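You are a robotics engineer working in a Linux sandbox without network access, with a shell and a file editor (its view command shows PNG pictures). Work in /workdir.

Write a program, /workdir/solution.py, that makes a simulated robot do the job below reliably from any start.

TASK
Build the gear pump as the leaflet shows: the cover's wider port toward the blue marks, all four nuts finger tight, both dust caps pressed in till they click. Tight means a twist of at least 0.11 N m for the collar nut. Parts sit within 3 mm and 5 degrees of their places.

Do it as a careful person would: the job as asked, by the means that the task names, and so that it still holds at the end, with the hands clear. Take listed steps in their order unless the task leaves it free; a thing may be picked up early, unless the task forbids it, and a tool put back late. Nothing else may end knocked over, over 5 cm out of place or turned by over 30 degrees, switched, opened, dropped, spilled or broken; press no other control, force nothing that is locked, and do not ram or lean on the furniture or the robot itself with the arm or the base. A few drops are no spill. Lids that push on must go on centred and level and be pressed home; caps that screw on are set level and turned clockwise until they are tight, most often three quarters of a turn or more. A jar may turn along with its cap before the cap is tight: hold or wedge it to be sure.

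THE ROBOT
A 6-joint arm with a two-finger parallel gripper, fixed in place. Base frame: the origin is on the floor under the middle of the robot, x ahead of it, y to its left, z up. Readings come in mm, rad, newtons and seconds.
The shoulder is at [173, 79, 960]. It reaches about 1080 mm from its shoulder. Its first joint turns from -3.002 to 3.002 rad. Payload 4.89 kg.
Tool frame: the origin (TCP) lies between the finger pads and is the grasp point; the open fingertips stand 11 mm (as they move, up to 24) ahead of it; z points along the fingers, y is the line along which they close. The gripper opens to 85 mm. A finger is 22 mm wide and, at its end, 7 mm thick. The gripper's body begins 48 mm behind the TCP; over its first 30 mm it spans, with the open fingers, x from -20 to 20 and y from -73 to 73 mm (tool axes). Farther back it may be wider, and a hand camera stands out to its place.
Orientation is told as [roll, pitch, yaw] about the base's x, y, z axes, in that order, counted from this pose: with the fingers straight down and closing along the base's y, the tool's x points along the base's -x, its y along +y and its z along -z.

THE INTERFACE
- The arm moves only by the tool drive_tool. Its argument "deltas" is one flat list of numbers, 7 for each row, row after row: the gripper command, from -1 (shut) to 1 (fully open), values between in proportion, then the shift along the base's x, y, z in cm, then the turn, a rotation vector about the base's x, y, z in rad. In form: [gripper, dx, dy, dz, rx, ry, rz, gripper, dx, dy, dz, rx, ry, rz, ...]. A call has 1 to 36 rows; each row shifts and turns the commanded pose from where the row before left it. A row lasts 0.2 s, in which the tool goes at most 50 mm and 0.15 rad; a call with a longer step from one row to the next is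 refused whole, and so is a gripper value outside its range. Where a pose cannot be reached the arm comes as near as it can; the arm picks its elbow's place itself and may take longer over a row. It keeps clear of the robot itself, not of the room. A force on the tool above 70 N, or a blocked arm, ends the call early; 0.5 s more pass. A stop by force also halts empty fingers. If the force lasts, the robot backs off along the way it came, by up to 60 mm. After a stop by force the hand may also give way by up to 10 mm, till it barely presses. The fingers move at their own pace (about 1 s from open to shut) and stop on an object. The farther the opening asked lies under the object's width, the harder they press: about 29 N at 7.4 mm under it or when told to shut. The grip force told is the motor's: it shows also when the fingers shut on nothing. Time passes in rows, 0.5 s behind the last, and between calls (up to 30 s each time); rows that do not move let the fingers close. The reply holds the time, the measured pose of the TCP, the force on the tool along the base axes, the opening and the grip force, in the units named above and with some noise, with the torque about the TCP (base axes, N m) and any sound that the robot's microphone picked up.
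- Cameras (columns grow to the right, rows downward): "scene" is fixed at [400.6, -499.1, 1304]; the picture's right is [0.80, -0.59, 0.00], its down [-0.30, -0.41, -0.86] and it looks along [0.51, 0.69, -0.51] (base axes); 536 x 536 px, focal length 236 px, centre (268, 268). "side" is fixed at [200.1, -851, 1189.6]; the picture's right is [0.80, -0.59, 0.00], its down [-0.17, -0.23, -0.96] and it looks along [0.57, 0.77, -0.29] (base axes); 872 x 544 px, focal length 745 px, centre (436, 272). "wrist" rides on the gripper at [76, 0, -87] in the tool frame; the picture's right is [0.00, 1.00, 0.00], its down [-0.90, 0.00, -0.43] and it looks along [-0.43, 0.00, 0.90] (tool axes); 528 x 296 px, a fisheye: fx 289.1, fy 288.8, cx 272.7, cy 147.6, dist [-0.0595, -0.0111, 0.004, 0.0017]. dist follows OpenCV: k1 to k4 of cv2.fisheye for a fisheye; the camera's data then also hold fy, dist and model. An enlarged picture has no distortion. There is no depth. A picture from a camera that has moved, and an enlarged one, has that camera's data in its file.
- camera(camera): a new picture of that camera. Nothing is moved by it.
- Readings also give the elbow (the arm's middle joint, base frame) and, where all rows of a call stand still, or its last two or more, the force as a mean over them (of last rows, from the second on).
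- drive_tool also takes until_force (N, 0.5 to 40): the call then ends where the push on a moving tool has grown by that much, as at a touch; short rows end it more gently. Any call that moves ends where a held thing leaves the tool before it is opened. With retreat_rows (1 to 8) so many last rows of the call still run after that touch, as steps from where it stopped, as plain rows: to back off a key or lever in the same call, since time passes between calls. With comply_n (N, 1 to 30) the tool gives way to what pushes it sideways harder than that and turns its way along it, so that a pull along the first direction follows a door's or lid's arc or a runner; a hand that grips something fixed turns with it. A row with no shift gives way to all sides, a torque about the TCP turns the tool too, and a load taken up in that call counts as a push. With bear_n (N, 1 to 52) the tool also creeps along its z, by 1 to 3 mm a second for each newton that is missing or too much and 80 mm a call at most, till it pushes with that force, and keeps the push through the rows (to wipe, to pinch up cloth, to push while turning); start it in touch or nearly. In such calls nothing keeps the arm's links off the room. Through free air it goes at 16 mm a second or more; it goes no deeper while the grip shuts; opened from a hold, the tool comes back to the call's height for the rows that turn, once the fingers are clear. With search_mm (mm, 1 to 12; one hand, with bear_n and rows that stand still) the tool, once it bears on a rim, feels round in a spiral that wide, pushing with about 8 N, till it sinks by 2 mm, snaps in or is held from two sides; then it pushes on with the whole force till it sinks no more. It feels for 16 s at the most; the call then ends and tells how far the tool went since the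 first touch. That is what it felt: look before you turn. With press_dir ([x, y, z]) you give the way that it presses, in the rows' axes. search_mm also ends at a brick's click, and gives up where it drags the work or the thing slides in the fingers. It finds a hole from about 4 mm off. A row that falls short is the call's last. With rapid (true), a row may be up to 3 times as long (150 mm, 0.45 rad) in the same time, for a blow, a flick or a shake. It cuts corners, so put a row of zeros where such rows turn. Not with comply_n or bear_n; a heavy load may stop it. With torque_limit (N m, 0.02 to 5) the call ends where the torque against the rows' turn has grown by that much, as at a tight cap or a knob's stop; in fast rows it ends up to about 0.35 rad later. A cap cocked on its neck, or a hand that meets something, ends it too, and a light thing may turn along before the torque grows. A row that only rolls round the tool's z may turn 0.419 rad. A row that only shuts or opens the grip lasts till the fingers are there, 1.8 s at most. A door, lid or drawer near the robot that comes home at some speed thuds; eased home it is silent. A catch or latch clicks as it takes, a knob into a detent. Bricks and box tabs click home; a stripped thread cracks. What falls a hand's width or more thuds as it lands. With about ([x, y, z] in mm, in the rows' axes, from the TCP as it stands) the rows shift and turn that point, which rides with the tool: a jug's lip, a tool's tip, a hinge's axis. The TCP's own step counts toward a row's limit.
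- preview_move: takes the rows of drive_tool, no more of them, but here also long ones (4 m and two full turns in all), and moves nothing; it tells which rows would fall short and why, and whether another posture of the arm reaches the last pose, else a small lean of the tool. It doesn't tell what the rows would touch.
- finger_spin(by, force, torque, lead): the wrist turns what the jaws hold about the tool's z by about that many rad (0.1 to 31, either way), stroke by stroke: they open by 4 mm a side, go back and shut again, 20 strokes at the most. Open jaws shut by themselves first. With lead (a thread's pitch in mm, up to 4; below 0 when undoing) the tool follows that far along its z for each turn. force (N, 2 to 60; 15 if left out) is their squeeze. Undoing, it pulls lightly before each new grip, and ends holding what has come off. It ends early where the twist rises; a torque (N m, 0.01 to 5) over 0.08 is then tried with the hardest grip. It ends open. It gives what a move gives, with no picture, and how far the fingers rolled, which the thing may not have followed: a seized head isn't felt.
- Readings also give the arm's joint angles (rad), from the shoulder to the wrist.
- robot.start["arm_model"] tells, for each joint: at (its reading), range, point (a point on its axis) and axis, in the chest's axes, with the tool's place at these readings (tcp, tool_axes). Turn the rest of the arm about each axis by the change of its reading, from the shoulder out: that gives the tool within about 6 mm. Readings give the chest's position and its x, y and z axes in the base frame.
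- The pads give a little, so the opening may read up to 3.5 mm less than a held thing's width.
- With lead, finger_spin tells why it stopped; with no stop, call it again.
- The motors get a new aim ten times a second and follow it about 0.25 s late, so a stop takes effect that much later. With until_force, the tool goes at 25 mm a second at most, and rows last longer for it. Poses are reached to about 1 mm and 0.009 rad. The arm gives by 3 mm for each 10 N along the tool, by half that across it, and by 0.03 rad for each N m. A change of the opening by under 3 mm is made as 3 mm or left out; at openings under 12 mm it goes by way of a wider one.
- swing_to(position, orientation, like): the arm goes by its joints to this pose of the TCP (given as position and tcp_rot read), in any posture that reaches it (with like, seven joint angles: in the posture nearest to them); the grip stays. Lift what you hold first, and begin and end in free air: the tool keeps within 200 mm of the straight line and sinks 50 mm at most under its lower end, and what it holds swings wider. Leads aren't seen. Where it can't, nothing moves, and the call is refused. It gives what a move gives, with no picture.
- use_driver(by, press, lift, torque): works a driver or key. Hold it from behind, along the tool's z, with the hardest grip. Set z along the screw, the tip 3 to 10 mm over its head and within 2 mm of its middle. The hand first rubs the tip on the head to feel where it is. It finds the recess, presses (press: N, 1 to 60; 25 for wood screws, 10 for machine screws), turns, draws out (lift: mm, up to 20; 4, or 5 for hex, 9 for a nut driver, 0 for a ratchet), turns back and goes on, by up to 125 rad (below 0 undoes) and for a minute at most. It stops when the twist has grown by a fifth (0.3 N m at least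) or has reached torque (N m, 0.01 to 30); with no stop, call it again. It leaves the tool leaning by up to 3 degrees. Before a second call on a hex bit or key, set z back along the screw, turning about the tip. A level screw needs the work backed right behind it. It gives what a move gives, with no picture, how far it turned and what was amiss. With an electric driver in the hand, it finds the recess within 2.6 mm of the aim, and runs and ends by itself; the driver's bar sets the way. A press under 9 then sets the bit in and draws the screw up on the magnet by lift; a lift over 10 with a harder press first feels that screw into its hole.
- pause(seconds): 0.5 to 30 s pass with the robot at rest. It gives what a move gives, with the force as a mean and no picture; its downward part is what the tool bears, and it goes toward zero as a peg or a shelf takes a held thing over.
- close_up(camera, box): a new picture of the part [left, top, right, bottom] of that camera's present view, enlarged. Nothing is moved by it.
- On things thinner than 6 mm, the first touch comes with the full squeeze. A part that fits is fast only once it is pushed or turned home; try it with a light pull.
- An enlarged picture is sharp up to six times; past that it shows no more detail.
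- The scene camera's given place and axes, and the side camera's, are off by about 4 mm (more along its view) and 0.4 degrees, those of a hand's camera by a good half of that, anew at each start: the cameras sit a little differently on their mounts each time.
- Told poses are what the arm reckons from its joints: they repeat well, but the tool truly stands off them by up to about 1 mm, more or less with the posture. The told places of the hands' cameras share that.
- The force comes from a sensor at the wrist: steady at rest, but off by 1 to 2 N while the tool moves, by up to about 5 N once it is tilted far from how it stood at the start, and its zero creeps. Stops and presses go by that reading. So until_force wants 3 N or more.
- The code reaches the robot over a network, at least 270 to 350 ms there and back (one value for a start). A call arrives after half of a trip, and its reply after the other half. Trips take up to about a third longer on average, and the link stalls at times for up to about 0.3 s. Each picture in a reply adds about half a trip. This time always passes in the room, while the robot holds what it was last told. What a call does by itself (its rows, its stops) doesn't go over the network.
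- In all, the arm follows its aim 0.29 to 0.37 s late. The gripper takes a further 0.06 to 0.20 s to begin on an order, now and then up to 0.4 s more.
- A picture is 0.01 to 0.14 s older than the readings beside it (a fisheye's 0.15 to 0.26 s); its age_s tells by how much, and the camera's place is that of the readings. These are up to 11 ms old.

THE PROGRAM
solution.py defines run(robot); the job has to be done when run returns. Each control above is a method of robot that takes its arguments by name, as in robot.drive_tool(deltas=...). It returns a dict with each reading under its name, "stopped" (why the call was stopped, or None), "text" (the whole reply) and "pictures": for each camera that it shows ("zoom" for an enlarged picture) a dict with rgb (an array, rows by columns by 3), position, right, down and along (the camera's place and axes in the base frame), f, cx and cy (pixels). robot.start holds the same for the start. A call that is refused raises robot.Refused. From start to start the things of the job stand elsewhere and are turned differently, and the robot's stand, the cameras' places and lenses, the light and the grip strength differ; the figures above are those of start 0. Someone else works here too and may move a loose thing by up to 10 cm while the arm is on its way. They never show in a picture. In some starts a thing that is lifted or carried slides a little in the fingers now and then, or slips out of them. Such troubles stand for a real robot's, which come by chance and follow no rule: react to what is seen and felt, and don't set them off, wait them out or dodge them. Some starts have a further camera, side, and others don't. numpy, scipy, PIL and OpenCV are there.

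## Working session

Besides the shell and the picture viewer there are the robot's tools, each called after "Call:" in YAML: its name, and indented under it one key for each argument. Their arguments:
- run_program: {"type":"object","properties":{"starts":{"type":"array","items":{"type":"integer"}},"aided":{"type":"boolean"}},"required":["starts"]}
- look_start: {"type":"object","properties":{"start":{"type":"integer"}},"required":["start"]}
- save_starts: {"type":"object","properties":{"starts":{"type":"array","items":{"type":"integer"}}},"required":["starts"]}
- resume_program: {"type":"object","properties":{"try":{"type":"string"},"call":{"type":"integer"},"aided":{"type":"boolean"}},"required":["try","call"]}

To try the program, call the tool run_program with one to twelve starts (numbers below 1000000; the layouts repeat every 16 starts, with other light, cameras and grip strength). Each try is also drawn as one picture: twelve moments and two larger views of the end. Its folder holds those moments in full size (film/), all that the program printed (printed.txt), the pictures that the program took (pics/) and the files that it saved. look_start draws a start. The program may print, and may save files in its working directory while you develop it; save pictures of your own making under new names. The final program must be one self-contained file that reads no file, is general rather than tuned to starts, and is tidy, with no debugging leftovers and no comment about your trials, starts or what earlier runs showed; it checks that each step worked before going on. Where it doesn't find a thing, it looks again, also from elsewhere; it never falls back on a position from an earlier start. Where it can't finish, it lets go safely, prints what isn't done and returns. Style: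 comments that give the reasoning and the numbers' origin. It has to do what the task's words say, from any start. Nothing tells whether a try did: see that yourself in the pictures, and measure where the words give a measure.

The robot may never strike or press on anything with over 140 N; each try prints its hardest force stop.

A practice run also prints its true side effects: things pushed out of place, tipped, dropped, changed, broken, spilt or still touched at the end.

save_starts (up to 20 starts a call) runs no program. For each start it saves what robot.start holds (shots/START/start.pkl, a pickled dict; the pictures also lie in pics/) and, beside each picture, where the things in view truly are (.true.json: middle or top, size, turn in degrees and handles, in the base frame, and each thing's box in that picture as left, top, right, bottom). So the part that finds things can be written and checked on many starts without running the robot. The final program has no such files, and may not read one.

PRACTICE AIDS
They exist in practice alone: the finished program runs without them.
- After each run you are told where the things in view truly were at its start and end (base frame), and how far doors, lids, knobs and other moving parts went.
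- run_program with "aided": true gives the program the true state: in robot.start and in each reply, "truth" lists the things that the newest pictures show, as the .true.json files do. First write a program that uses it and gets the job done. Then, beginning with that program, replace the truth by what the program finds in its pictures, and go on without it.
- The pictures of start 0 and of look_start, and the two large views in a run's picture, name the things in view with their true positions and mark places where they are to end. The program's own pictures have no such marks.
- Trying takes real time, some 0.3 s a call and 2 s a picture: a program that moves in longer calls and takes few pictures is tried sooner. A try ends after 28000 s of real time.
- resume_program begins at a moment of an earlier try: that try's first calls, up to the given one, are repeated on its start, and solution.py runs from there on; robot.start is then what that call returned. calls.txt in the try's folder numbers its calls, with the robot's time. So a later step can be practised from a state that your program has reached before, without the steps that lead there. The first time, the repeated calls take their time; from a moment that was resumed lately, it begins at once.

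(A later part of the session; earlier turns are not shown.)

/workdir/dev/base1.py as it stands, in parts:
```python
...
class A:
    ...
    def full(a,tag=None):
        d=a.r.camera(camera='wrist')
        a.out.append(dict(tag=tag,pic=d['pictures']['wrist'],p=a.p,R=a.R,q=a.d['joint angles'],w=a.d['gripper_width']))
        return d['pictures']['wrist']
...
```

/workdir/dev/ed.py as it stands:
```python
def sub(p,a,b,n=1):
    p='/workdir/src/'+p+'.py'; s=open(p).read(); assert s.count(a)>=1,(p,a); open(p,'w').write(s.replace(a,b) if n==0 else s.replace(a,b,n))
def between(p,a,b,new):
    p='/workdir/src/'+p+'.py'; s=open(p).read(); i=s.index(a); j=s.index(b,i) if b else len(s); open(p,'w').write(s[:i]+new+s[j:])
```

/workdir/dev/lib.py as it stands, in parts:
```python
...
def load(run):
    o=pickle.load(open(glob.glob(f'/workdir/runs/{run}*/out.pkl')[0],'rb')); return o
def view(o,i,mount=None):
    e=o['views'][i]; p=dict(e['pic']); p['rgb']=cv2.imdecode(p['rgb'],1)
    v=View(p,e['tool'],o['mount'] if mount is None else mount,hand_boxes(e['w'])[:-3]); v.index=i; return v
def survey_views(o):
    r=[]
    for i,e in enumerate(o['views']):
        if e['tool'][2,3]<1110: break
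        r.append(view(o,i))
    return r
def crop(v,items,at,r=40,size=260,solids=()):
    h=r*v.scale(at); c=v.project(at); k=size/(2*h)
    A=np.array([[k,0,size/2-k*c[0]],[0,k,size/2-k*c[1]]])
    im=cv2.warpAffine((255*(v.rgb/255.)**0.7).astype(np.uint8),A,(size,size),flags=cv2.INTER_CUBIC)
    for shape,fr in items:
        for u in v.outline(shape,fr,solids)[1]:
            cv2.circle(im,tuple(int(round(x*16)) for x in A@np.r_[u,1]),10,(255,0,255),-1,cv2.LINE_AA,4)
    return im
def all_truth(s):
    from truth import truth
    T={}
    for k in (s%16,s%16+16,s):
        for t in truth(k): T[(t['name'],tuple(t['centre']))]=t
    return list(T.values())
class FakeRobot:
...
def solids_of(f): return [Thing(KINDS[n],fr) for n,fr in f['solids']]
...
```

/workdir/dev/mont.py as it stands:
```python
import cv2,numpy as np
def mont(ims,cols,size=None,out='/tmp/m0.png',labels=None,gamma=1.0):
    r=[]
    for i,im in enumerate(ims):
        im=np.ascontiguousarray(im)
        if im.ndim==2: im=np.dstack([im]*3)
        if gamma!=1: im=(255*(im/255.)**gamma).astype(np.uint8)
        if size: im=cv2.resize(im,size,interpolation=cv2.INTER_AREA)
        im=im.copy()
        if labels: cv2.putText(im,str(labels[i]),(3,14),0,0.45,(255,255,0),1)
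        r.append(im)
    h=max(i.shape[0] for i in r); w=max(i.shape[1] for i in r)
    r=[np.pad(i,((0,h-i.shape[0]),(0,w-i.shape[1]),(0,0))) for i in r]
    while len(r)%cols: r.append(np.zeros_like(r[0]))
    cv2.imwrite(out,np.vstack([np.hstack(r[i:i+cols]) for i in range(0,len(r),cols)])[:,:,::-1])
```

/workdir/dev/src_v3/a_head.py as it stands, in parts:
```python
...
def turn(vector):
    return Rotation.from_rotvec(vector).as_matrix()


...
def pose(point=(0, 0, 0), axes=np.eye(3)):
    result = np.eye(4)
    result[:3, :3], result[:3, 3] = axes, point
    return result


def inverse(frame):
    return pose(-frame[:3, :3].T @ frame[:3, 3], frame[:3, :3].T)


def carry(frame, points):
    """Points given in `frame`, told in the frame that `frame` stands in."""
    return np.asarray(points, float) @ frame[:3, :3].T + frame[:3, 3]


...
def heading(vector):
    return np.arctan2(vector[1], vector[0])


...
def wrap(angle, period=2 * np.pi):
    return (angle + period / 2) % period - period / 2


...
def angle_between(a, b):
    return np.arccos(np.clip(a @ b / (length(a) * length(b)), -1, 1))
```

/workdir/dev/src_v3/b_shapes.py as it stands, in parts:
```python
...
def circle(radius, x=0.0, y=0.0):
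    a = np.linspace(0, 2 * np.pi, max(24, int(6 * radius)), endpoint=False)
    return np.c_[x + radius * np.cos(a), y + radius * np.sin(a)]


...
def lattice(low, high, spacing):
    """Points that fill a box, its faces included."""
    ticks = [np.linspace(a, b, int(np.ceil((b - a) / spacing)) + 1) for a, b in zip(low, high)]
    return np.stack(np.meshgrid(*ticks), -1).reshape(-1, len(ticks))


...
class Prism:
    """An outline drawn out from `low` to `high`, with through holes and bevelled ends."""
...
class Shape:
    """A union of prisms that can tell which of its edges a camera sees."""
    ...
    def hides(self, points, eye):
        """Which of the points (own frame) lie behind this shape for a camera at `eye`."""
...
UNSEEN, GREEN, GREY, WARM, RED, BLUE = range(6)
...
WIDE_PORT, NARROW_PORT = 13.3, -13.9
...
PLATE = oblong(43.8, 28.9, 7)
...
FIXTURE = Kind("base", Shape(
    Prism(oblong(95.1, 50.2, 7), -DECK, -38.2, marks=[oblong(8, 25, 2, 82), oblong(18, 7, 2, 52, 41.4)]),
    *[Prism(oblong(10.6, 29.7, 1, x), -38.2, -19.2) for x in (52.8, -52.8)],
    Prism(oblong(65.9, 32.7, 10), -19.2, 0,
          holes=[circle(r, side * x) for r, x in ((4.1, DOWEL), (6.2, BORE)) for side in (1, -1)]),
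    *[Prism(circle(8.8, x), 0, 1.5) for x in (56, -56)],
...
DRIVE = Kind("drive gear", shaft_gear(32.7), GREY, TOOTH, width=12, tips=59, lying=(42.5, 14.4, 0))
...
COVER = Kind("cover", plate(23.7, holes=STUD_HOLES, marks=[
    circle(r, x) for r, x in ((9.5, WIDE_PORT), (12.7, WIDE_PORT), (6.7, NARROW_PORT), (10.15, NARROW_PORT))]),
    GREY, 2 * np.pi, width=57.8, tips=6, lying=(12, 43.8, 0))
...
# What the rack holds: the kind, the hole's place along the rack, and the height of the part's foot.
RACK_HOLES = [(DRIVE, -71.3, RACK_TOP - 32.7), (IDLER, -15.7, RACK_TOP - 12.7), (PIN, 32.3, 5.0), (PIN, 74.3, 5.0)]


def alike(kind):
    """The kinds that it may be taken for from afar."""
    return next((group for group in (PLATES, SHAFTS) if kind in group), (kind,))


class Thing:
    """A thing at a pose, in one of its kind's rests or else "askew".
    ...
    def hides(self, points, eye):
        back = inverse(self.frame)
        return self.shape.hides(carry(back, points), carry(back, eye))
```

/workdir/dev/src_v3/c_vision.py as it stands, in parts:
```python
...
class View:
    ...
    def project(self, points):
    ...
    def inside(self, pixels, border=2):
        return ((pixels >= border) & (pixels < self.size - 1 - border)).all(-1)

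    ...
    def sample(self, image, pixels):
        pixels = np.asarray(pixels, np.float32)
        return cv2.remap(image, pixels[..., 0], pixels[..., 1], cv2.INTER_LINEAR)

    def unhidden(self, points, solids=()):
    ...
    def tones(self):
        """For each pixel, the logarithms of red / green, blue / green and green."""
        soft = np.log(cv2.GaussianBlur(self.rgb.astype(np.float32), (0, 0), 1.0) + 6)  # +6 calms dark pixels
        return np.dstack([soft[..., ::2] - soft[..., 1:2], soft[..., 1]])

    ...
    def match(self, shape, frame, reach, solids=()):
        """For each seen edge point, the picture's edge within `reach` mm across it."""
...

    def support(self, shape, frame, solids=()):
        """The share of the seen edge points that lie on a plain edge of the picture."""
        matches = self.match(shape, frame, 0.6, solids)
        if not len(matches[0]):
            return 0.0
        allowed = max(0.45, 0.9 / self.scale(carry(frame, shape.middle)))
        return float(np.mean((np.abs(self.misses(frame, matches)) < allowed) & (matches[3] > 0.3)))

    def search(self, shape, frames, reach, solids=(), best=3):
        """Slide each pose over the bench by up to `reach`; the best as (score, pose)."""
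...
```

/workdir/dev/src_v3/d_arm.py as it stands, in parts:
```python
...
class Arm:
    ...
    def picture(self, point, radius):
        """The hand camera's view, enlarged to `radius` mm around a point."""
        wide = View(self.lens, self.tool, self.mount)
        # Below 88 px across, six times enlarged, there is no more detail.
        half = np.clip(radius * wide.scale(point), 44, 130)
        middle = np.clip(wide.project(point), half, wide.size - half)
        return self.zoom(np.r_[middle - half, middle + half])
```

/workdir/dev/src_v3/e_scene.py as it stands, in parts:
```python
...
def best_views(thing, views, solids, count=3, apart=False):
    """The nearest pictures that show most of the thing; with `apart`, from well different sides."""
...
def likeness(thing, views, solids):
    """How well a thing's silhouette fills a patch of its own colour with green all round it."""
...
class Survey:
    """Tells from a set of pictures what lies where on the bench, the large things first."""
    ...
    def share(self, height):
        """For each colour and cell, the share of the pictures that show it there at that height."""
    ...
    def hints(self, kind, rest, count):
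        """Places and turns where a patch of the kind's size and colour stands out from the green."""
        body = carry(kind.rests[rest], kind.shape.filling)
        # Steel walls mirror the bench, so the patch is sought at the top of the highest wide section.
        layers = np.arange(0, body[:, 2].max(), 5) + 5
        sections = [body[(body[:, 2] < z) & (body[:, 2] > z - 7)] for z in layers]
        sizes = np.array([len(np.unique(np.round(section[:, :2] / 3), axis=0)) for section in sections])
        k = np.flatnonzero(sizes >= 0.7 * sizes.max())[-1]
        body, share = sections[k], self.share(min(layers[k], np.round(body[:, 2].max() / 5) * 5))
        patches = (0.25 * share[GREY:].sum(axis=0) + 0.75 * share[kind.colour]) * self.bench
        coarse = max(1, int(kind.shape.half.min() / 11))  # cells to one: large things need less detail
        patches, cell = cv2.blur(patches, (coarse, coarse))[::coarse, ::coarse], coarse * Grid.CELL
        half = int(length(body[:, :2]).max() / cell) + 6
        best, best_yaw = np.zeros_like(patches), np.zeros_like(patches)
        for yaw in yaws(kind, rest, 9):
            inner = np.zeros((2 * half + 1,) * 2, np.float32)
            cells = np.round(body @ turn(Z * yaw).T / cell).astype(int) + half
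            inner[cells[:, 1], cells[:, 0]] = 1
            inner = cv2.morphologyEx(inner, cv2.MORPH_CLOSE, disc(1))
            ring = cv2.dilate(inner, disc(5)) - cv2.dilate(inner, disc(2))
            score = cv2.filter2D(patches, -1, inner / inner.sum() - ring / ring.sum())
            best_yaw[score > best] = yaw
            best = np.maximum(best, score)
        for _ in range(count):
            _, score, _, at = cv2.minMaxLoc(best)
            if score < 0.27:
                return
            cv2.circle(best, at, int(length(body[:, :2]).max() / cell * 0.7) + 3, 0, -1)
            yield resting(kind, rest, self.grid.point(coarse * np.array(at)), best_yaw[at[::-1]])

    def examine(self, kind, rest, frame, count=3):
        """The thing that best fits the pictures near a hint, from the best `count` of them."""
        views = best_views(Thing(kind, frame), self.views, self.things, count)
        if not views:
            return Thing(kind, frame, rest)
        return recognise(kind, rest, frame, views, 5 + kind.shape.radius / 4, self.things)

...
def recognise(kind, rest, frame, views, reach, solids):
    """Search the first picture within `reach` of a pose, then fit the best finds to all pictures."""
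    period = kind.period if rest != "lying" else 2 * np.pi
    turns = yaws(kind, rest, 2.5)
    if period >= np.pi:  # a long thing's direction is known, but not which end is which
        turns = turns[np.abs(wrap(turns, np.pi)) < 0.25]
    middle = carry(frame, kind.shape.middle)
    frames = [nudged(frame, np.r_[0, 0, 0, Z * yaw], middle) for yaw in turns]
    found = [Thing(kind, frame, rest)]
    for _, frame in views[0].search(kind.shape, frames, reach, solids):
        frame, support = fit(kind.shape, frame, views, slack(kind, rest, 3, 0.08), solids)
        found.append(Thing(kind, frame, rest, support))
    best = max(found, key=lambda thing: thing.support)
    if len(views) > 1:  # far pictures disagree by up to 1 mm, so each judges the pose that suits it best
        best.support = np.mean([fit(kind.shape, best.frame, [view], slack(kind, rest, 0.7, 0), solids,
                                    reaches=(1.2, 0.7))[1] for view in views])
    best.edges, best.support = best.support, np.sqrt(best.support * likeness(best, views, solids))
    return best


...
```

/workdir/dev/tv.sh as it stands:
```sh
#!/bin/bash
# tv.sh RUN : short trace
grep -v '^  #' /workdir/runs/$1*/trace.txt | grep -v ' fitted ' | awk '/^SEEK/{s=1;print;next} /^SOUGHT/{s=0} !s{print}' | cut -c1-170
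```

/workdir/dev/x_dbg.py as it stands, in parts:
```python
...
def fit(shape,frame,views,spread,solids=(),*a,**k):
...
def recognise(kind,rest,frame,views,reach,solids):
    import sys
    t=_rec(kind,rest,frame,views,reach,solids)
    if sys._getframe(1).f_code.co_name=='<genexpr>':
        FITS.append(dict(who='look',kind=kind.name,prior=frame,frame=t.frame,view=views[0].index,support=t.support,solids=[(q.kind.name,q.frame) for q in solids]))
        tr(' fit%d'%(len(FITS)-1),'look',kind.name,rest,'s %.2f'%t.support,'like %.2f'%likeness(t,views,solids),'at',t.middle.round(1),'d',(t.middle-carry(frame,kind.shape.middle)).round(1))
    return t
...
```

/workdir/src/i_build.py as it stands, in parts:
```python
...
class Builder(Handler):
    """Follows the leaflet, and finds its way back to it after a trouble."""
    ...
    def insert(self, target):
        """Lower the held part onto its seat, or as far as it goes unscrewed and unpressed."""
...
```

View /tmp/m0.png

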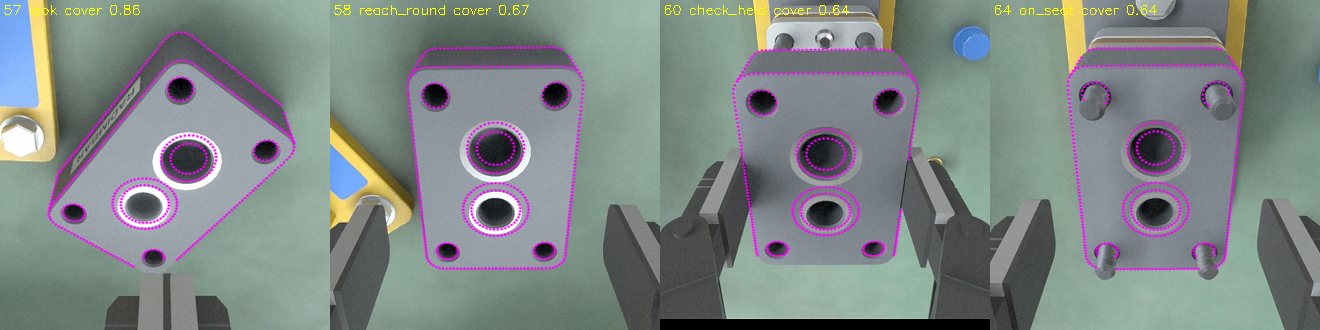

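```bash
cd /workdir; ls runs | tr '\n' ' '; cat > dev/t40.py <<'EOF'
from lib import *
import os
PORTS=Shape(Prism(PLATE,0,23.7,marks=[circle(12.7,WIDE_PORT),circle(6.7,NARROW_PORT)]),spacing=1.0)
def dark(v,fr,solids):
    r=[]
    for x in (WIDE_PORT,NARROW_PORT):
        p=np.vstack([np.c_[circle(q,x),np.full(len(circle(q)),23.7)] for q in (7.6,8.1,8.6)])
        P=carry(fr,p); px=v.project(P); ok=v.inside(px)&v.unhidden(P,solids)
        r.append(np.median(v.sample(v.tones[...,2],px[ok][None])) if ok.sum()>20 else np.nan)
    return r[1]-r[0]
for d in sorted(glob.glob('runs/0[12]*')):
    if not os.path.exists(d+'/out.pkl'): continue
    try: o=load(os.path.basename(d))
    except Exception as e: continue
    out=[]; seen=set()
    fs=[f for f in o.get('fits',[]) if f['kind']=='cover' and f['support']>0.5]
    best={}
    for f in fs:
        if f['view'] not in best or f['support']>best[f['view']]['support']: best[f['view']]=f
    for f in best.values():
        if f['who']=='look' and f['support']<0.7: continue
        v=view(o,f['view'],o['views'][f['view']]['mount']); so=[t for t in solids_of(f) if t.kind is not COVER]
        fl=f['frame']@pose(axes=turn(Z*np.pi))
        out.append('%s %.2f/%.2f d%.2f'%(f['who'][:4],v.support(COVER.shape,f['frame'],so),v.support(COVER.shape,fl,so),dark(v,f['frame'],so)))
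    if out: print(os.path.basename(d),' | '.join(out))
EOF
python3 dev/t40.py
```

```text
002_start0 003_start0 004_start0 006_start1 007_start17 008_start17 009_start0 010_start0 010_start1 010_start2 010_start3 010_start4 010_start5 010_start6 010_start7 011_start18 011_start19 011_start21 011_start24 011_start25 011_start28 012_start1 012_start2 012_start3 012_start5 013_start1 014_start1 015_start11 015_start15 015_start3 015_start8 016_start8 017_start8 018_start8 019_start32 019_start34 019_start36 019_start38 020_start48 020_start51 020_start54 020_start56 021_start64 021_start70 021_start74 021_start78 022_start81 022_start82 022_start86 022_start94 023_start83 023_start84 023_start85 023_start87 024_start7 025_start103 025_start89 025_start91 025_start92 025_start93 025_start95 Traceback (most recent call last):
  File "/workdir/dev/t40.py", line 16, in <module>
    fs=[f for f in o.get('fits',[]) if f['kind']=='cover' and f['support']>0.5]
                   ^^^^^
AttributeError: 'list' object has no attribute 'get'
```

```bash
cd /workdir; sed -i "s/    out=\[\]; seen=set()/    if not isinstance(o,dict): continue\n    out=[]; seen=set()/" dev/t40.py; python3 dev/t40.py
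```

```text
015_start15 look 0.81/0.58 d1.35 | take 0.83/0.63 d1.40 | chec 0.90/0.65 d0.86 | conf 0.84/0.66 d0.80
015_start3 look 0.93/0.74 d1.34 | take 0.87/0.70 d1.11 | chec 0.93/0.66 d0.96 | conf 0.86/0.67 d0.82
015_start8 look 0.84/0.65 d1.20 | take 0.96/0.75 d1.28 | chec 0.92/0.67 d0.95 | conf 0.86/0.67 d0.85
019_start34 look 0.70/0.57 d1.92 | reac 0.74/0.53 d1.68 | chec 0.74/0.55 d1.47 | on_s 0.65/0.51 d1.29
019_start36 look 0.86/0.66 d1.65 | reac 0.85/0.68 d0.81 | chec 0.89/0.65 d0.94 | on_s 0.84/0.66 d0.82
020_start54 look 0.72/0.52 d1.10 | look 0.71/0.52 d1.11 | look 0.72/0.51 d1.07 | look 0.71/0.52 d1.10 | look 0.70/0.71 d-1.07
021_start64 look 0.49/0.43 d-0.19 | look 0.94/0.72 d1.56 | reac 0.91/0.72 d0.93 | look 0.91/0.71 d1.43 | reac 0.91/0.71 d1.33 | chec 0.91/0.65 d0.95 | on_s 0.86/0.66 d0.85
021_start70 look 0.70/0.57 d1.00 | reac 0.74/0.71 d0.44 | look 0.79/0.77 d0.02 | reac 0.88/0.89 d0.15 | look 0.70/0.56 d1.00 | reac 0.90/0.68 d1.27 | look 0.71/0.56 d1.02 | reac 0.88/0.69 d1.20 | look 0.70/0.56 d1.01 | reac 0.74/0.72 d0.47 | look 0.84/0.83 d-0.02 | reac 0.79/0.80 d-0.02 | look 0.71/0.56 d1.01 | reac 0.74/0.72 d0.44 | look 0.69/0.50 d1.03 | reac 0.71/0.67 d0.67 | look 0.72/0.53 d1.02 | reac 0.67/0.62 d0.61 | look 0.73/0.59 d1.00 | reac 0.60/0.66 d0.35 | look 0.85/0.87 d0.03 | reac 0.99/0.96 d0.65 | look 0.72/0.53 d1.02 | reac 0.91/0.62 d1.24 | look 0.74/0.54 d1.02 | reac 0.63/0.59 d0.61 | look 0.86/0.82 d-0.03 | reac 0.78/0.78 d-0.06
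021_start74 look 0.83/0.66 d1.58 | reac 0.78/0.64 d1.35 | chec 0.78/0.60 d1.19 | look 0.80/0.61 d1.27 | reac 0.90/0.73 d1.28 | chec 0.91/0.63 d0.80 | on_s 0.88/0.71 d0.74
021_start78 look 0.73/0.78 d-1.55 | reac 0.65/0.92 d-1.45 | look 0.81/0.64 d1.69 | reac 0.64/0.63 d0.85 | look 0.74/0.80 d-1.59 | look 0.73/0.57 d1.63 | reac 0.95/0.62 d1.49 | look 0.83/0.65 d1.67 | reac 0.94/0.62 d1.46 | look 0.78/0.60 d1.64 | reac 0.95/0.63 d1.48 | look 0.80/0.66 d1.68 | reac 0.69/0.66 d0.87 | look 0.75/0.80 d-1.54 | reac 0.66/0.94 d-1.48 | look 0.75/0.81 d-1.57 | reac 0.67/0.93 d-1.44 | look 0.75/0.60 d1.67 | reac 0.95/0.63 d1.44 | look 0.76/0.61 d1.67 | reac 0.94/0.63 d1.45 | look 0.94/0.93 d-0.02 | reac 0.76/0.76 d-0.04 | look 0.87/0.78 d1.68 | reac 0.92/0.57 d1.46 | look 0.74/0.72 d0.01 | reac 0.81/0.82 d0.20
022_start81 look 0.82/0.60 d1.42 | reac 0.82/0.65 d1.10 | chec 0.87/0.62 d0.95 | on_s 0.91/0.71 d0.89
022_start86 look 0.83/0.66 d0.99 | reac 0.67/0.60 d0.78 | look 0.90/0.69 d1.51 | reac 0.89/0.73 d0.71 | chec 0.87/0.66 d0.96 | on_s 0.85/0.67 d0.82
022_start94 look 0.85/0.71 d1.65 | look 0.82/0.70 d1.58 | look 0.88/0.68 d1.46 | reac 0.91/0.73 d0.85 | chec 0.85/0.60 d0.85 | on_s 0.82/0.63 d0.79
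023_start83 look 0.87/0.60 d1.33 | reac 0.77/0.61 d1.02 | chec 0.86/0.64 d0.94 | on_s 0.83/0.65 d0.82 | prep 0.74/0.50 d1.34
023_start84 look 0.83/0.61 d1.60 | reac 0.80/0.61 d0.82 | look 0.77/0.61 d1.32 | reac 0.82/0.66 d1.19 | chec 0.87/0.62 d0.60 | on_s 0.81/0.64 d0.61 | prep 0.85/0.63 d1.34
023_start85 look 0.80/0.53 d1.65 | reac 0.80/0.67 d2.06 | look 0.71/0.70 d-0.03 | reac 0.87/0.88 d-0.25 | chec 0.97/0.97 d0.32 | look 0.94/0.94 d-0.01 | reac 0.85/0.87 d0.14 | chec 0.80/0.85 d-0.15 | look 0.86/0.63 d1.14 | reac 0.85/0.68 d1.17 | chec 0.92/0.66 d0.85 | on_s 0.84/0.64 d0.82 | prep 0.58/0.34 d1.27
023_start87 look 0.67/0.50 d1.61 | reac 0.78/0.56 d1.75 | chec 0.80/0.57 d1.42 | on_s 0.73/0.60 d1.31
025_start103 look 0.73/0.80 d-1.58 | reac 0.67/0.77 d-1.82 | chec 0.64/0.72 d-1.07 | on_s 0.64/0.73 d-0.96 | prep 0.56/0.82 d-0.92
025_start91 look 0.78/0.61 d1.49 | reac 0.80/0.64 d0.81 | chec 0.85/0.62 d0.91 | on_s 0.81/0.64 d0.81 | prep 0.74/0.48 d1.34
025_start93 look 0.85/0.60 d1.22 | reac 0.83/0.64 d1.40 | chec 0.92/0.69 d0.89 | on_s 0.90/0.73 d0.80 | prep 0.74/0.49 d1.26
025_start95 look 0.83/0.63 d1.42 | reac 0.83/0.64 d1.44 | chec 0.88/0.67 d0.91 | on_s 0.87/0.66 d0.77 | prep 0.69/0.47 d1.24
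```

```bash
cd /workdir; cp -r src dev/src_v4; cat > /tmp/e.py <<'EOF'
import sys; sys.path.insert(0,'/workdir/dev')
from ed import *
sub('b_shapes','''RACK_HOLES = [(DRIVE,''','''RACK_HOLES = [(DRIVE,''')
sub('b_shapes','''

def alike(kind):''','''# Outlines hardly tell one end from the other, but tones do: the cover is darker just inside its wide
# port than opposite, beside the narrow one, and the fixture is bluer at its marks.
TELLTALES = {COVER.shape: (np.c_[circle(8.1, WIDE_PORT), np.full(48, 23.7)], (0, 0, -1)),
             FIXTURE.shape: (np.vstack([lattice((76, -22, -38), (88, 22, -38), 5),
                                        lattice((37, 37, -38), (67, 46, -38), 5)]), (-1, 1, 0))}


def alike(kind):''')
sub('c_vision','''    def support(self, shape, frame, solids=()):
        """The share of the seen edge points that lie on a plain edge of the picture."""
        matches = self.match(shape, frame, 0.6, solids)
        if not len(matches[0]):
            return 0.0
''','''    def shows_reversed(self, shape, frame, solids):
        """Whether the thing is plainly the other way round from this pose."""
        if shape not in TELLTALES or angle_between(frame[:3, 2], self.eye - frame[:3, 3]) > 1.2:
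            return False
        (points, tone), itself = TELLTALES[shape], carry(inverse(frame), self.eye)
        means = []
        for side in (points, points * (-1, -1, 1)):
            side = carry(frame, side[~shape.hides(side, itself)])
            pixels = self.project(side)[self.inside(self.project(side)) & self.unhidden(side, solids)]
            if len(pixels) < 12:
                return False
            means.append(np.median(self.sample(self.tones, pixels[None]) @ tone))
        return means[0] < means[1] - 0.3  # the right way round, the first is greater by 0.6 or more

    def support(self, shape, frame, solids=()):
        """The share of the seen edge points that lie on a plain edge of the picture."""
        matches = self.match(shape, frame, 0.6, solids)
        if not len(matches[0]) or self.shows_reversed(shape, frame, solids):
            return 0.0
''')
sub('e_scene','''    for _, frame in views[0].search(kind.shape, frames, reach, solids):
        frame, support = fit(''','''    frames = [frame for _, frame in views[0].search(kind.shape, frames, reach, solids)]
    if kind.shape in TELLTALES and rest == "standing":
        frames += [frame @ pose(axes=turn(Z * np.pi)) for frame in frames]
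    for frame in frames:
        frame, support = fit(''')
EOF
python3 /tmp/e.py; cat > dev/t41.py <<'EOF'
from lib import *
import os
# fixture + cover: reversed test in all pictures
for d in sorted(glob.glob('runs/0[2]*')):
    if not os.path.exists(d+'/out.pkl'): continue
    o=load(os.path.basename(d))
    if o['fixture'] is None: continue
    n=len(survey_views(o)); F=o['fixture']; fl=F@pose(axes=turn(Z*np.pi)); r=[]
    for i in range(n+7):
        v=view(o,i)
        if v.inside(v.project(F[:3,3])): r.append('%d%d'%(v.shows_reversed(FIXTURE.shape,F,()),v.shows_reversed(FIXTURE.shape,fl,())))
    c=[]
    for f in o['fits']:
        if f['kind']=='cover' and f['who']=='look' and f['support']>0.75:
            v=view(o,f['view'],o['views'][f['view']]['mount']); so=[t for t in solids_of(f)]
            if f['prior'][2,2]>0.9:
                t=recognise(COVER,'standing',f['prior'],[v],10,so); c.append('%.2f>%.2f%s'%(f['support'],t.support,'F' if t.frame[:3,0]@f['frame'][:3,0]<0 else ''))
    print(os.path.basename(d),' '.join(r),c[:6])
EOF
python3 dev/t41.py
```

```text
020_start48 01 01 01 00 01 01 00 01 01 01 01 []
020_start51 00 01 01 01 01 01 00 01 01 01 01 []
020_start54 01 01 01 00 01 00 01 01 01 ['0.85>0.85', '0.84>0.84', '0.85>0.85', '0.85>0.85', '0.84>0.83F']
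020_start56 01 01 00 01 01 01 01 00 01 01 01 01 []
021_start64 01 01 00 01 01 01 00 01 01 01 01 ['0.97>0.97', '0.95>0.95']
021_start70 01 01 00 01 01 00 01 01 01 ['0.84>0.84', '0.83>0.83', '0.85>0.85', '0.84>0.84', '0.84>0.84', '0.83>0.83']
021_start74 01 01 00 01 01 00 01 01 01 ['0.91>0.91', '0.90>0.90']
021_start78 00 00 00 01 00 00 00 00 01 01 00 01 01 01 01 ['0.86>0.91F', '0.90>0.90', '0.86>0.92F', '0.85>0.85', '0.91>0.91', '0.88>0.88']
022_start81 00 00 00 00 00 00 00 01 01 01 00 01 01 01 01 ['0.90>0.90']
022_start82 01 01 01 01 01 00 01 01 01 []
022_start86 01 01 00 01 01 00 01 01 01 ['0.91>0.91', '0.95>0.95']
022_start94 00 00 00 01 00 00 00 00 01 01 00 01 01 01 01 ['0.92>0.92', '0.91>0.91', '0.94>0.94']
023_start83 01 01 01 01 01 01 00 01 01 01 01 ['0.93>0.93']
023_start84 01 01 00 01 01 01 00 01 01 01 01 ['0.91>0.91', '0.88>0.88']
023_start85 01 00 00 01 01 01 01 00 01 01 01 01 ['0.90>0.90', '0.93>0.93']
023_start87 01 01 01 01 01 00 01 01 01 ['0.82>0.82']
025_start103 01 01 01 01 01 00 01 01 01 ['0.86>0.92F']
025_start91 01 01 01 00 01 00 01 01 01 ['0.88>0.88']
025_start92 00 00 00 00 00 10 00 00 10 10 00 10 10 10 10 []
025_start93 00 00 00 00 00 01 00 00 01 01 00 01 01 01 01 ['0.92>0.92']
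025_start95 00 00 00 01 01 00 00 00 01 01 00 01 01 01 01 ['0.91>0.91']
```

```bash
cd /workdir; cat > dev/t42.py <<'EOF'
from lib import *
o=load('025_start89'); c=Builder(FakeRobot(o))
vs=survey_views(o); print(len(vs), len(o['views']))
vs=vs[:len(vs)//4]
S=Survey(vs,c.grid)
g=S.share(0)[GREEN]
im=np.dstack([g*255,S.elsewhere*255,S.bench*255]).astype(np.uint8)
ys,xs=np.nonzero(S.top); im=im[ys.min():ys.max(),xs.min():xs.max()]
cv2.imwrite('/tmp/m0.png',cv2.resize(im,None,fx=1.5,fy=1.5))
print([f[:3,3] for f in S.hints(FIXTURE,'standing',4)])
EOF
python3 dev/t42.py
```

```text
80 80
[array([862., -54., 786.]), array([1254., -302.,  786.]), array([790., 226., 786.]), array([798.,  50., 786.])]
```

View /tmp/m0.png

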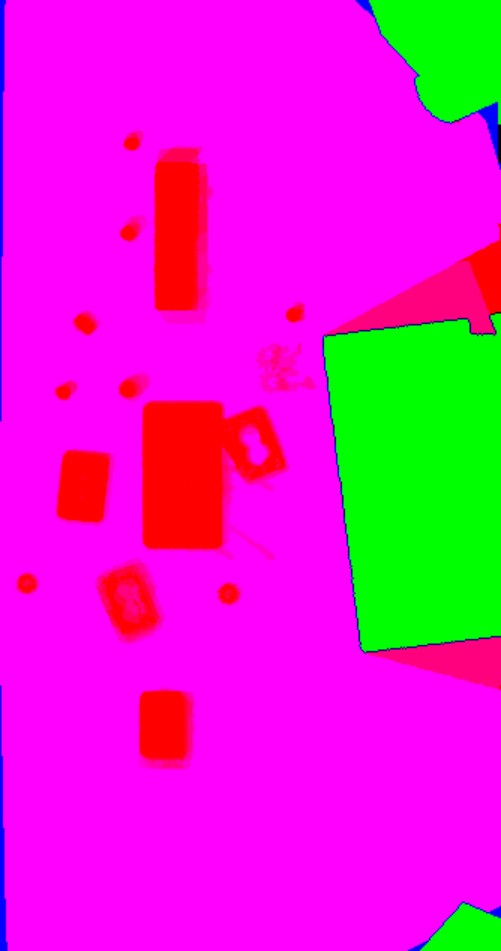

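```bash
cd /workdir; cat >> dev/t42.py <<'EOF'
print([ (t['name'],t['centre'],t.get('turn')) for t in all_truth(89) if 'base' in t['name'] or 'thin' in t['name'] or 'fix' in t['name']])
ims=[];lab=[]
for f in S.hints(FIXTURE,'standing',4):
    t=S.examine(FIXTURE,'standing',f,1); v=best_views(Thing(FIXTURE,f),S.views,[],1)[0]
    print(f[:3,3],heading(f[:3,0]),t.frame[:3,3],heading(t.frame[:3,0]),t.edges,t.support,likeness(t,[v],[]))
    ims+= [crop(v,[(FIXTURE.shape,f)],f[:3,3],160,330),crop(v,[(FIXTURE.shape,t.frame)],f[:3,3],160,330)]
mont(ims[:4],4)
EOF
python3 dev/t42.py
```

```text
80 80
[array([862., -54., 786.]), array([1254., -302.,  786.]), array([790., 226., 786.]), array([798.,  50., 786.])]
[('thin gear housing', [923.0, -91.0, 745.0], None)]
[862. -54. 786.] 2.1495108604431152 [854.88 -47.9  786.01] 2.0061217323586886 0.13253012048192772 0.24079947330348506 0.43751855149896113
[1254. -302.  786.] 0.0 [1217.29 -267.48  786.  ] 3.0164347605923205 0.2040586245772266 0.20014135068721325 0.19629927594529362
[790. 226. 786.] 1.5707963705062866 [786.39 214.42 786.01] 1.5663622801737933 0.08930323846908735 0.15983634778696637 0.2860776217283485
[798.  50. 786.] 2.1495108604431152 [788.91  38.38 786.02] -0.9026614002387378 0.10790273556231003 0.2348638539997307 0.5112106716122434
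```

View /tmp/m0.png

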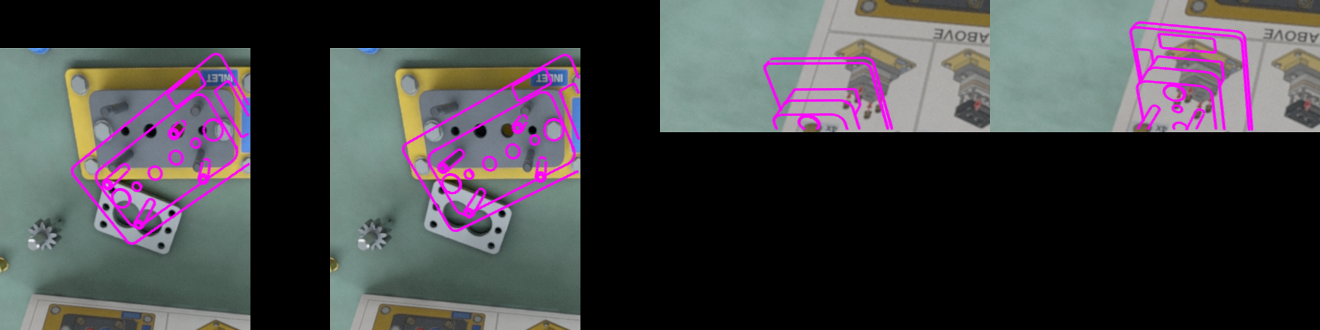

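```bash
cd /workdir; cat > /tmp/e.py <<'EOF'
import sys; sys.path.insert(0,'/workdir/dev')
from ed import *
sub('e_scene','''        patches = (0.25 * share[GREY:].sum(axis=0) + 0.75 * share[kind.colour]) * self.bench
''','''        own = 0 if kind is FIXTURE else 0.75  # the fixture is of several colours
        patches = ((1 - own) * share[GREY:].sum(axis=0) + own * share[kind.colour]) * self.bench
''')
EOF
python3 /tmp/e.py; cat dev/t14.py; cat > dev/t43.py <<'EOF'
from lib import *
import os
for d in sorted(glob.glob('runs/019*')+glob.glob('runs/02*')):
    if not os.path.exists(d+'/out.pkl'): continue
    o=load(os.path.basename(d)); c=Builder(FakeRobot(o)); m0=c.arm.mount
    n=len(survey_views(o)); n=n//4 if '89' in d else n
    vs=[view(o,i,m0) for i in range(min(n,24))]
    S=Survey(vs,c.grid); r=[]
    for f in S.hints(FIXTURE,'standing',4):
        t=S.examine(FIXTURE,'standing',f,1); r.append(t)
    F=o['fixture']; b=max(r,key=lambda t:t.support)
    print(os.path.basename(d),['%.2f'%t.support for t in r],b.frame[:2,3].round(),'%.2f'%heading(b.frame[:3,0]),None if F is None else ((b.frame-F)[:2,3].round(1),'%.3f'%wrap(heading(b.frame[:3,0])-heading(F[:3,0]))),flush=True)
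EOF
python3 dev/t43.py
```

```text
from lib import *
import lib
ims=[];lab=[];maps=[]
_rec=recognise
def rec2(kind,rest,frame,views,reach,solids):
    t=_rec(kind,rest,frame,views,reach,solids); t.parts=(t.edges,likeness(t,views,solids)); return t
lib.recognise=rec2
for run in [a for a in sys.argv[1:] if a[0]!='-']:
    o=load(run); s=int(run.split('start')[1]); vs=survey_views(o); c=fake_cell(o)
    c.overview=lambda: vs
    cand=[]; ex=Survey.examine
    def ex2(self,*a,**k):
        t=ex(self,*a,**k); t.views=best_views(t,self.views,self.things); cand.append(t); t.parts=getattr(t,'parts',(0,0)); return t
    Survey.examine=ex2; t0=time.time()
    try: c.survey(ALL)
    except Exception as e: print('EXC',repr(e))
    Survey.examine=ex
    T=all_truth(s)
    m=np.dstack([c.bench*60]*3).astype(np.uint8) if c.bench is not None else np.zeros((1175,675,3),np.uint8)
    for b in sorted(c.clutter,key=lambda b:b[:,2].max()): cv2.fillConvexPoly(m,cv2.convexHull(c.grid.cells(b).astype(np.int32)),(255,min(255,int(b[:,2].max()-740)),0))
    for t in c.solids():
        for b in t.blocks: cv2.polylines(m,[cv2.convexHull(c.grid.cells(b).astype(np.int32))],True,(0,255,255))
    maps.append(m[1050:200:-1,100:])
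    def err(t): return min([length(np.array(x['centre'])-t.middle) for x in T if NAMES[x['name']] is t.kind],default=0)
    have=collections.Counter(t.kind for t in c.loose if err(t)<5)
    print(run,'t %.0f'%(time.time()-t0),'missing',[k.name for k in ALL-have],'false',[(t.kind.name,t.rest,t.middle.round(),round(t.support,2)) for t in c.loose if err(t)>=5],'maxerr %.1f'%max([err(t) for t in c.loose if err(t)<5],default=0))
    print('   weak:' if '-v' not in sys.argv else '   true:',' '.join('%s%s %.2f/%.2f'%(t.kind.name[:4],t.rest[0],*t.parts) for t in c.loose if '-v' in sys.argv or t.support<0.6))
    print('   rejected:',' '.join('%s%s%s %.2f/%.2f'%(t.kind.name[:4],t.rest[0],'*' if err(t)<5 else '',*t.parts) for t in cand if t not in c.solids() and (t.support>0.4 or err(t)<5) and not any(overlap(t,u) and (t.kind is u.kind or t.support<u.support-0.12) for u in c.solids())))
    for t in cand:
        if t.views and ((t in c.loose and (err(t)>=5 or t.support<0.5)) or (t not in c.loose and t.kind in ALL-have and (t.support>0.25 or err(t)<15))):
            ims.append(crop(t.views[0],[(t.shape,t.frame)],t.middle,max(t.shape.radius*1.2,25),200)); lab.append('%d %s %s %.2f'%(s,t.kind.name[:6],t.rest[:3],t.support))
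if ims: mont(ims[:40],8,labels=lab)
mont(maps,4,size=(400,590),out='/tmp/m1.png')
019_start32 ['0.88', '0.18', '0.12', '0.21'] [832. -45.] 1.57 (array([1.8, 4.1]), '-0.003')
019_start34 ['0.89', '0.11', '0.17', '0.24'] [881. -96.] 1.57 (array([0.2, 3.5]), '0.005')
019_start36 ['0.91', '0.09', '0.02', '0.45'] [ 827. -100.] 1.57 (array([-3.4,  0.7]), '0.002')
019_start38 ['0.73', '0.08', '0.25', '0.20'] [879.  54.] -1.57 (array([-1.3,  3.6]), '-0.000')
020_start48 ['0.87', '0.19', '0.18', '0.19'] [828. -48.] 1.57 (array([-2. ,  1.8]), '0.000')
020_start51 ['0.75', '0.14', '0.24', '0.25'] [519. 373.] 2.35 (array([ 1.8, -2.1]), '-0.005')
020_start54 ['0.80', '0.13', '0.26', '0.20'] [882.  51.] 1.57 (array([1.7, 0.7]), '0.007')
020_start56 ['0.88', '0.13', '0.40', '0.42'] [731. -53.] 1.57 (array([ 1.7, -3.1]), '0.002')
021_start64 ['0.90', '0.19', '0.19', '0.24'] [829. -52.] 1.57 (array([-1.8, -1.1]), '0.000')
021_start70 ['0.76', '0.12', '0.22', '0.20'] [879.  47.] 1.56 (array([-1.2, -2.4]), '-0.008')
021_start74 ['0.94', '0.12', '0.31', '0.12'] [879. 105.] 1.57 (array([-0.6,  4.6]), '-0.008')
021_start78 ['0.89', '0.16', '0.24', '0.14'] [833.   5.] 1.57 (array([2.6, 4.9]), '-0.003')
022_start81 ['0.83', '0.14', '0.29', '0.13'] [733.   1.] 1.58 (array([2.5, 1.1]), '0.007')
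022_start82 ['0.89', '0.14', '0.17', '0.23'] [881. -99.] 1.57 (array([1.8, 0.3]), '-0.002')
022_start86 ['0.90', '0.12', '0.25', '0.18'] [882.  50.] 1.57 (array([2.1, 1.3]), '0.003')
022_start94 ['0.84', '0.16', '0.25', '0.18'] [832.  -2.] 1.57 (array([ 1.5, -2.4]), '-0.000')
023_start83 ['0.92', '0.13', '0.22', '0.24'] [518. 375.] 2.35 (array([ 1.8, -0.6]), '-0.004')
023_start84 ['0.81', '0.10', '0.02', '0.44'] [ 829. -103.] 1.57 (array([-1.4, -2.7]), '0.003')
023_start85 ['0.85', '0.14', '0.22', '0.51'] [728. -49.] 1.58 (array([-2.1,  0.8]), '0.007')
023_start87 ['0.91', '0.30', '0.10', '0.15'] [925. -96.] 1.57 (array([-4.5,  3.7]), '0.009')
025_start103 ['0.90', '0.31', '0.11', '0.15'] [930. -97.] 1.58 (array([0.1, 3.3]), '0.007')
025_start89 ['0.89', '0.12', '0.20', '0.23'] [831. -53.] 1.57 None
025_start91 ['0.89', '0.11', '0.00', '0.25'] [881.  50.] 1.57 (array([ 1.9, -1. ]), '-0.002')
025_start92 ['0.85', '0.16', '0.30', '0.27'] [779.   2.] 1.57 (array([-1.1,  2.1]), '-3.139')
025_start93 ['0.85', '0.37', '0.18', '0.44'] [781.   2.] 1.57 (array([2.6, 1.4]), '0.001')
025_start95 ['0.87', '0.14', '0.25', '0.23'] [729.   0.] 1.58 (array([-1.4, -0.7]), '0.005')
```

```bash
cd /workdir; dev/tv.sh 025_start92 | head -70; grep -n "did not get\|reach" runs/025_start92/trace.txt | head -8 | cut -c1-420
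```

```text
SURVEY
SURVEYED missing []
STEP 0 dowel pin
 fit0 look dowel pin standing s 0.85 like 0.80 at [ 800.3 -312.3  775.9] d [ 0.7 -0.1 -0. ]
 plan dowel pin 0.1s ('cost 0.0 gap 5.0 w 8.0 z', [0.0, 0.0, -1.0], 'swivel -0.13 0.05', 'to', [780.0, -36.0, 772.0])
 fit1 reach_round dowel pin s 0.96 d(tool) [-0.02  0.08 -0.  ] r [0 0 0]
 fit2 check_held dowel pin s 0.98 d(tool) [ 0.01  0.13 -0.17] r [1 0 0]
 fit3 on_seat dowel pin s 0.94 d [-0.  -0.1  0.8] r [3 1 0]
STEP 1 dowel pin
 fit4 look dowel pin standing s 0.87 like 0.80 at [ 800.8 -354.2  775.9] d [1.5 0.4 0. ]
 plan dowel pin 0.2s ('cost 0.0 gap 5.0 w 8.0 z', [0.0, 0.0, -1.0], 'swivel -0.08 -0.05', 'to', [780.0, 36.0, 772.0])
 fit5 reach_round dowel pin s 0.93 d(tool) [ 0.57 -0.37  0.01] r [0 0 0]
TROUBLE a move ended early: stopped in row 18: the held thing left the tool; the commanded pose is now the measured one
STEP 1 dowel pin
SEEK dowel pin [809.37 -88.47 874.09] 170
SOUGHT0 35s ('lying', [847.0, -92.0, 745.0], 'z', [-0.9, -0.43, 0.0], 0.52)
 fit6 look dowel pin lying s 0.87 like 1.00 at [847.  -92.4 744.6] d [-0.4  0.  -0. ]
 plan dowel pin 0.8s None
 plan dowel pin 0.8s ('cost 1.8 gap 5.0 w 59.5 z', [0.3, -0.96, 0.0], 'swivel 2.15 -1.07', 'to', [682.0, 168.0, 744.0])
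 fit7 reach_round dowel pin s 0.95 d(tool) [ 0.44  0.58 -0.17] r [3 0 9]
 fit8 check_held dowel pin s 0.92 d(tool) [0.01 0.03 0.07] r [ 0  0 -1]
 fit9 look dowel pin lying s 0.93 like 1.00 at [660.6 148.9 744. ] d [ 0.6  1.1 -0. ]
 plan dowel pin 0.2s ('cost 5.2 gap 5.0 w 7.9 z', [0.0, -0.83, -0.56], 'swivel 0.49 -0.00', 'to', [628.0, 246.0, 740.0])
 fit10 reach_round dowel pin s 0.54 d(tool) [0.48 0.47 0.31] r [0 0 0]
 fit11 check_held dowel pin s 0.85 d(tool) [-0.   -0.07 -0.07] r [ 1  0 -7]
 fit12 look dowel pin standing s 0.49 like 0.26 at [628.4 246.1 770.5] d [0.4 0.3 0. ]
TROUBLE the dowel pin is not where it was
STEP 1 dowel pin
SEEK dowel pin [628.   245.79 770.5 ] 170
SOUGHT1 13s ('standing', [628.0, 244.0, 770.0], 'z', [0.0, 0.0, 1.0], 0.28)
 fit13 look dowel pin standing s 0.49 like 0.26 at [628.6 246.  770.4] d [ 0.6  1.7 -0. ]
TROUBLE the dowel pin is not where it was
STEP 1 dowel pin
SEEK dowel pin [628.03 244.29 770.45] 170
SOUGHT2 21s ('standing', [627.0, 244.0, 770.0], 'z', [0.0, 0.0, 1.0], 0.26)
 fit14 look dowel pin standing s 0.48 like 0.25 at [628.5 245.8 770.4] d [1.  1.5 0. ]
TROUBLE the dowel pin is not where it was
STEP 1 dowel pin
SURVEY
SURVEYED missing []
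TROUBLE a move ended early: the arm did not get there
STEP 1 dowel pin
TROUBLE a move ended early: the arm did not get there
STEP 1 dowel pin
TROUBLE a move ended early: the arm did not get there
STEP 1 dowel pin
TROUBLE a move ended early: the arm did not get there
STEP 1 dowel pin
SURVEY
SURVEYED missing []
 fit15 look dowel pin standing s 0.49 like 0.80 at [ 801.2 -315.4  775.8] d [ 4.6 -6.7  0. ]
TROUBLE the dowel pin is not where it was
STEP 1 dowel pin
SEEK dowel pin [ 796.63 -308.71  775.77] 170
SOUGHT3 25s False
SEEK dowel pin [780.3    0.06 801.19] 600
SOUGHT4 33s ('standing', [628.0, 245.0, 771.0], 'z', [0.0, 0.0, 1.0], 0.27)
 fit16 look dowel pin standing s 0.50 like 0.27 at [628.7 245.9 770.6] d [0.4 0.8 0. ]
TROUBLE the dowel pin is not where it was
STEP 1 dowel pin
SEEK dowel pin [628.26 245.06 770.58] 170
SOUGHT5 19s ('standing', [628.0, 245.0, 770.0], 'z', [0.0, 0.0, 1.0], 0.31)
 fit17 look dowel pin standing s 0.48 like 0.25 at [628.6 245.9 770.5] d [ 0.7  0.8 -0. ]
TROUBLE the dowel pin is not where it was
STEP 1 dowel pin
SEEK dowel pin [627.8  245.12 770.49] 170
SOUGHT6 17s ('standing', [628.0, 245.0, 770.0], 'z', [0.0, 0.0, 1.0], 0.32)
 fit18 look dowel pin standing s 0.48 like 0.25 at [628.7 245.9 770.4] d [ 1.1  0.6 -0. ]
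TROUBLE the dowel pin is not where it was
STEP 1 dowel pin
28: fit1 reach_round dowel pin s 0.96 d(tool) [-0.02  0.08 -0.  ] r [0 0 0]
45: fit5 reach_round dowel pin s 0.93 d(tool) [ 0.57 -0.37  0.01] r [0 0 0]
77: fit7 reach_round dowel pin s 0.95 d(tool) [ 0.44  0.58 -0.17] r [3 0 9]
93: fit10 reach_round dowel pin s 0.54 d(tool) [0.48 0.47 0.31] r [0 0 0]
147:  #210 t572 drive_ 36  p [ 607.5 -336.9 1370.9] d [-524.3  245.5  498.3] r [-47 -89 -59] F [-0.4  0.6 -0.1] T [-0.06 -0.04 -0.03] w 0.0 18.8  ['out of reach, approached as far as the arm can: row 10 (row 10: joint 3 at its end (1 is at the shoulder); short by 5.0 mm and 0.0 rad)']
148:TROUBLE a move ended early: the arm did not get there
150:  #211 t574 drive_ 6 {'until_force': 20} p [ 606.8 -336.6 1373. ] d [ -0.6   0.4 -27.9] r [-2 -1  0] F [-0.1  0.3 -0.3] T [-0.01  0.   -0.03] w 0.0 18.3  ['out of reach, approached as far as the arm can: row 2 (row 2: joint 3 at its end (1 is at the shoulder); short by 7.0 mm and 0.0 rad)']
151:  #212 t585 drive_ 36  p [ 594.9 -328.9 1385.9] d [-536.8  253.6  513.4] r [-56 -92 -59] F [-0.5 -0.5 -0.4] T [ 0.1  -0.06 -0.02] w 0.0 18.4  ['out of reach, approached as far as the arm can: row 1 (row 1: joint 3 at its end (1 is at the shoulder); short by 20.0 mm and 0.0 rad)']
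```

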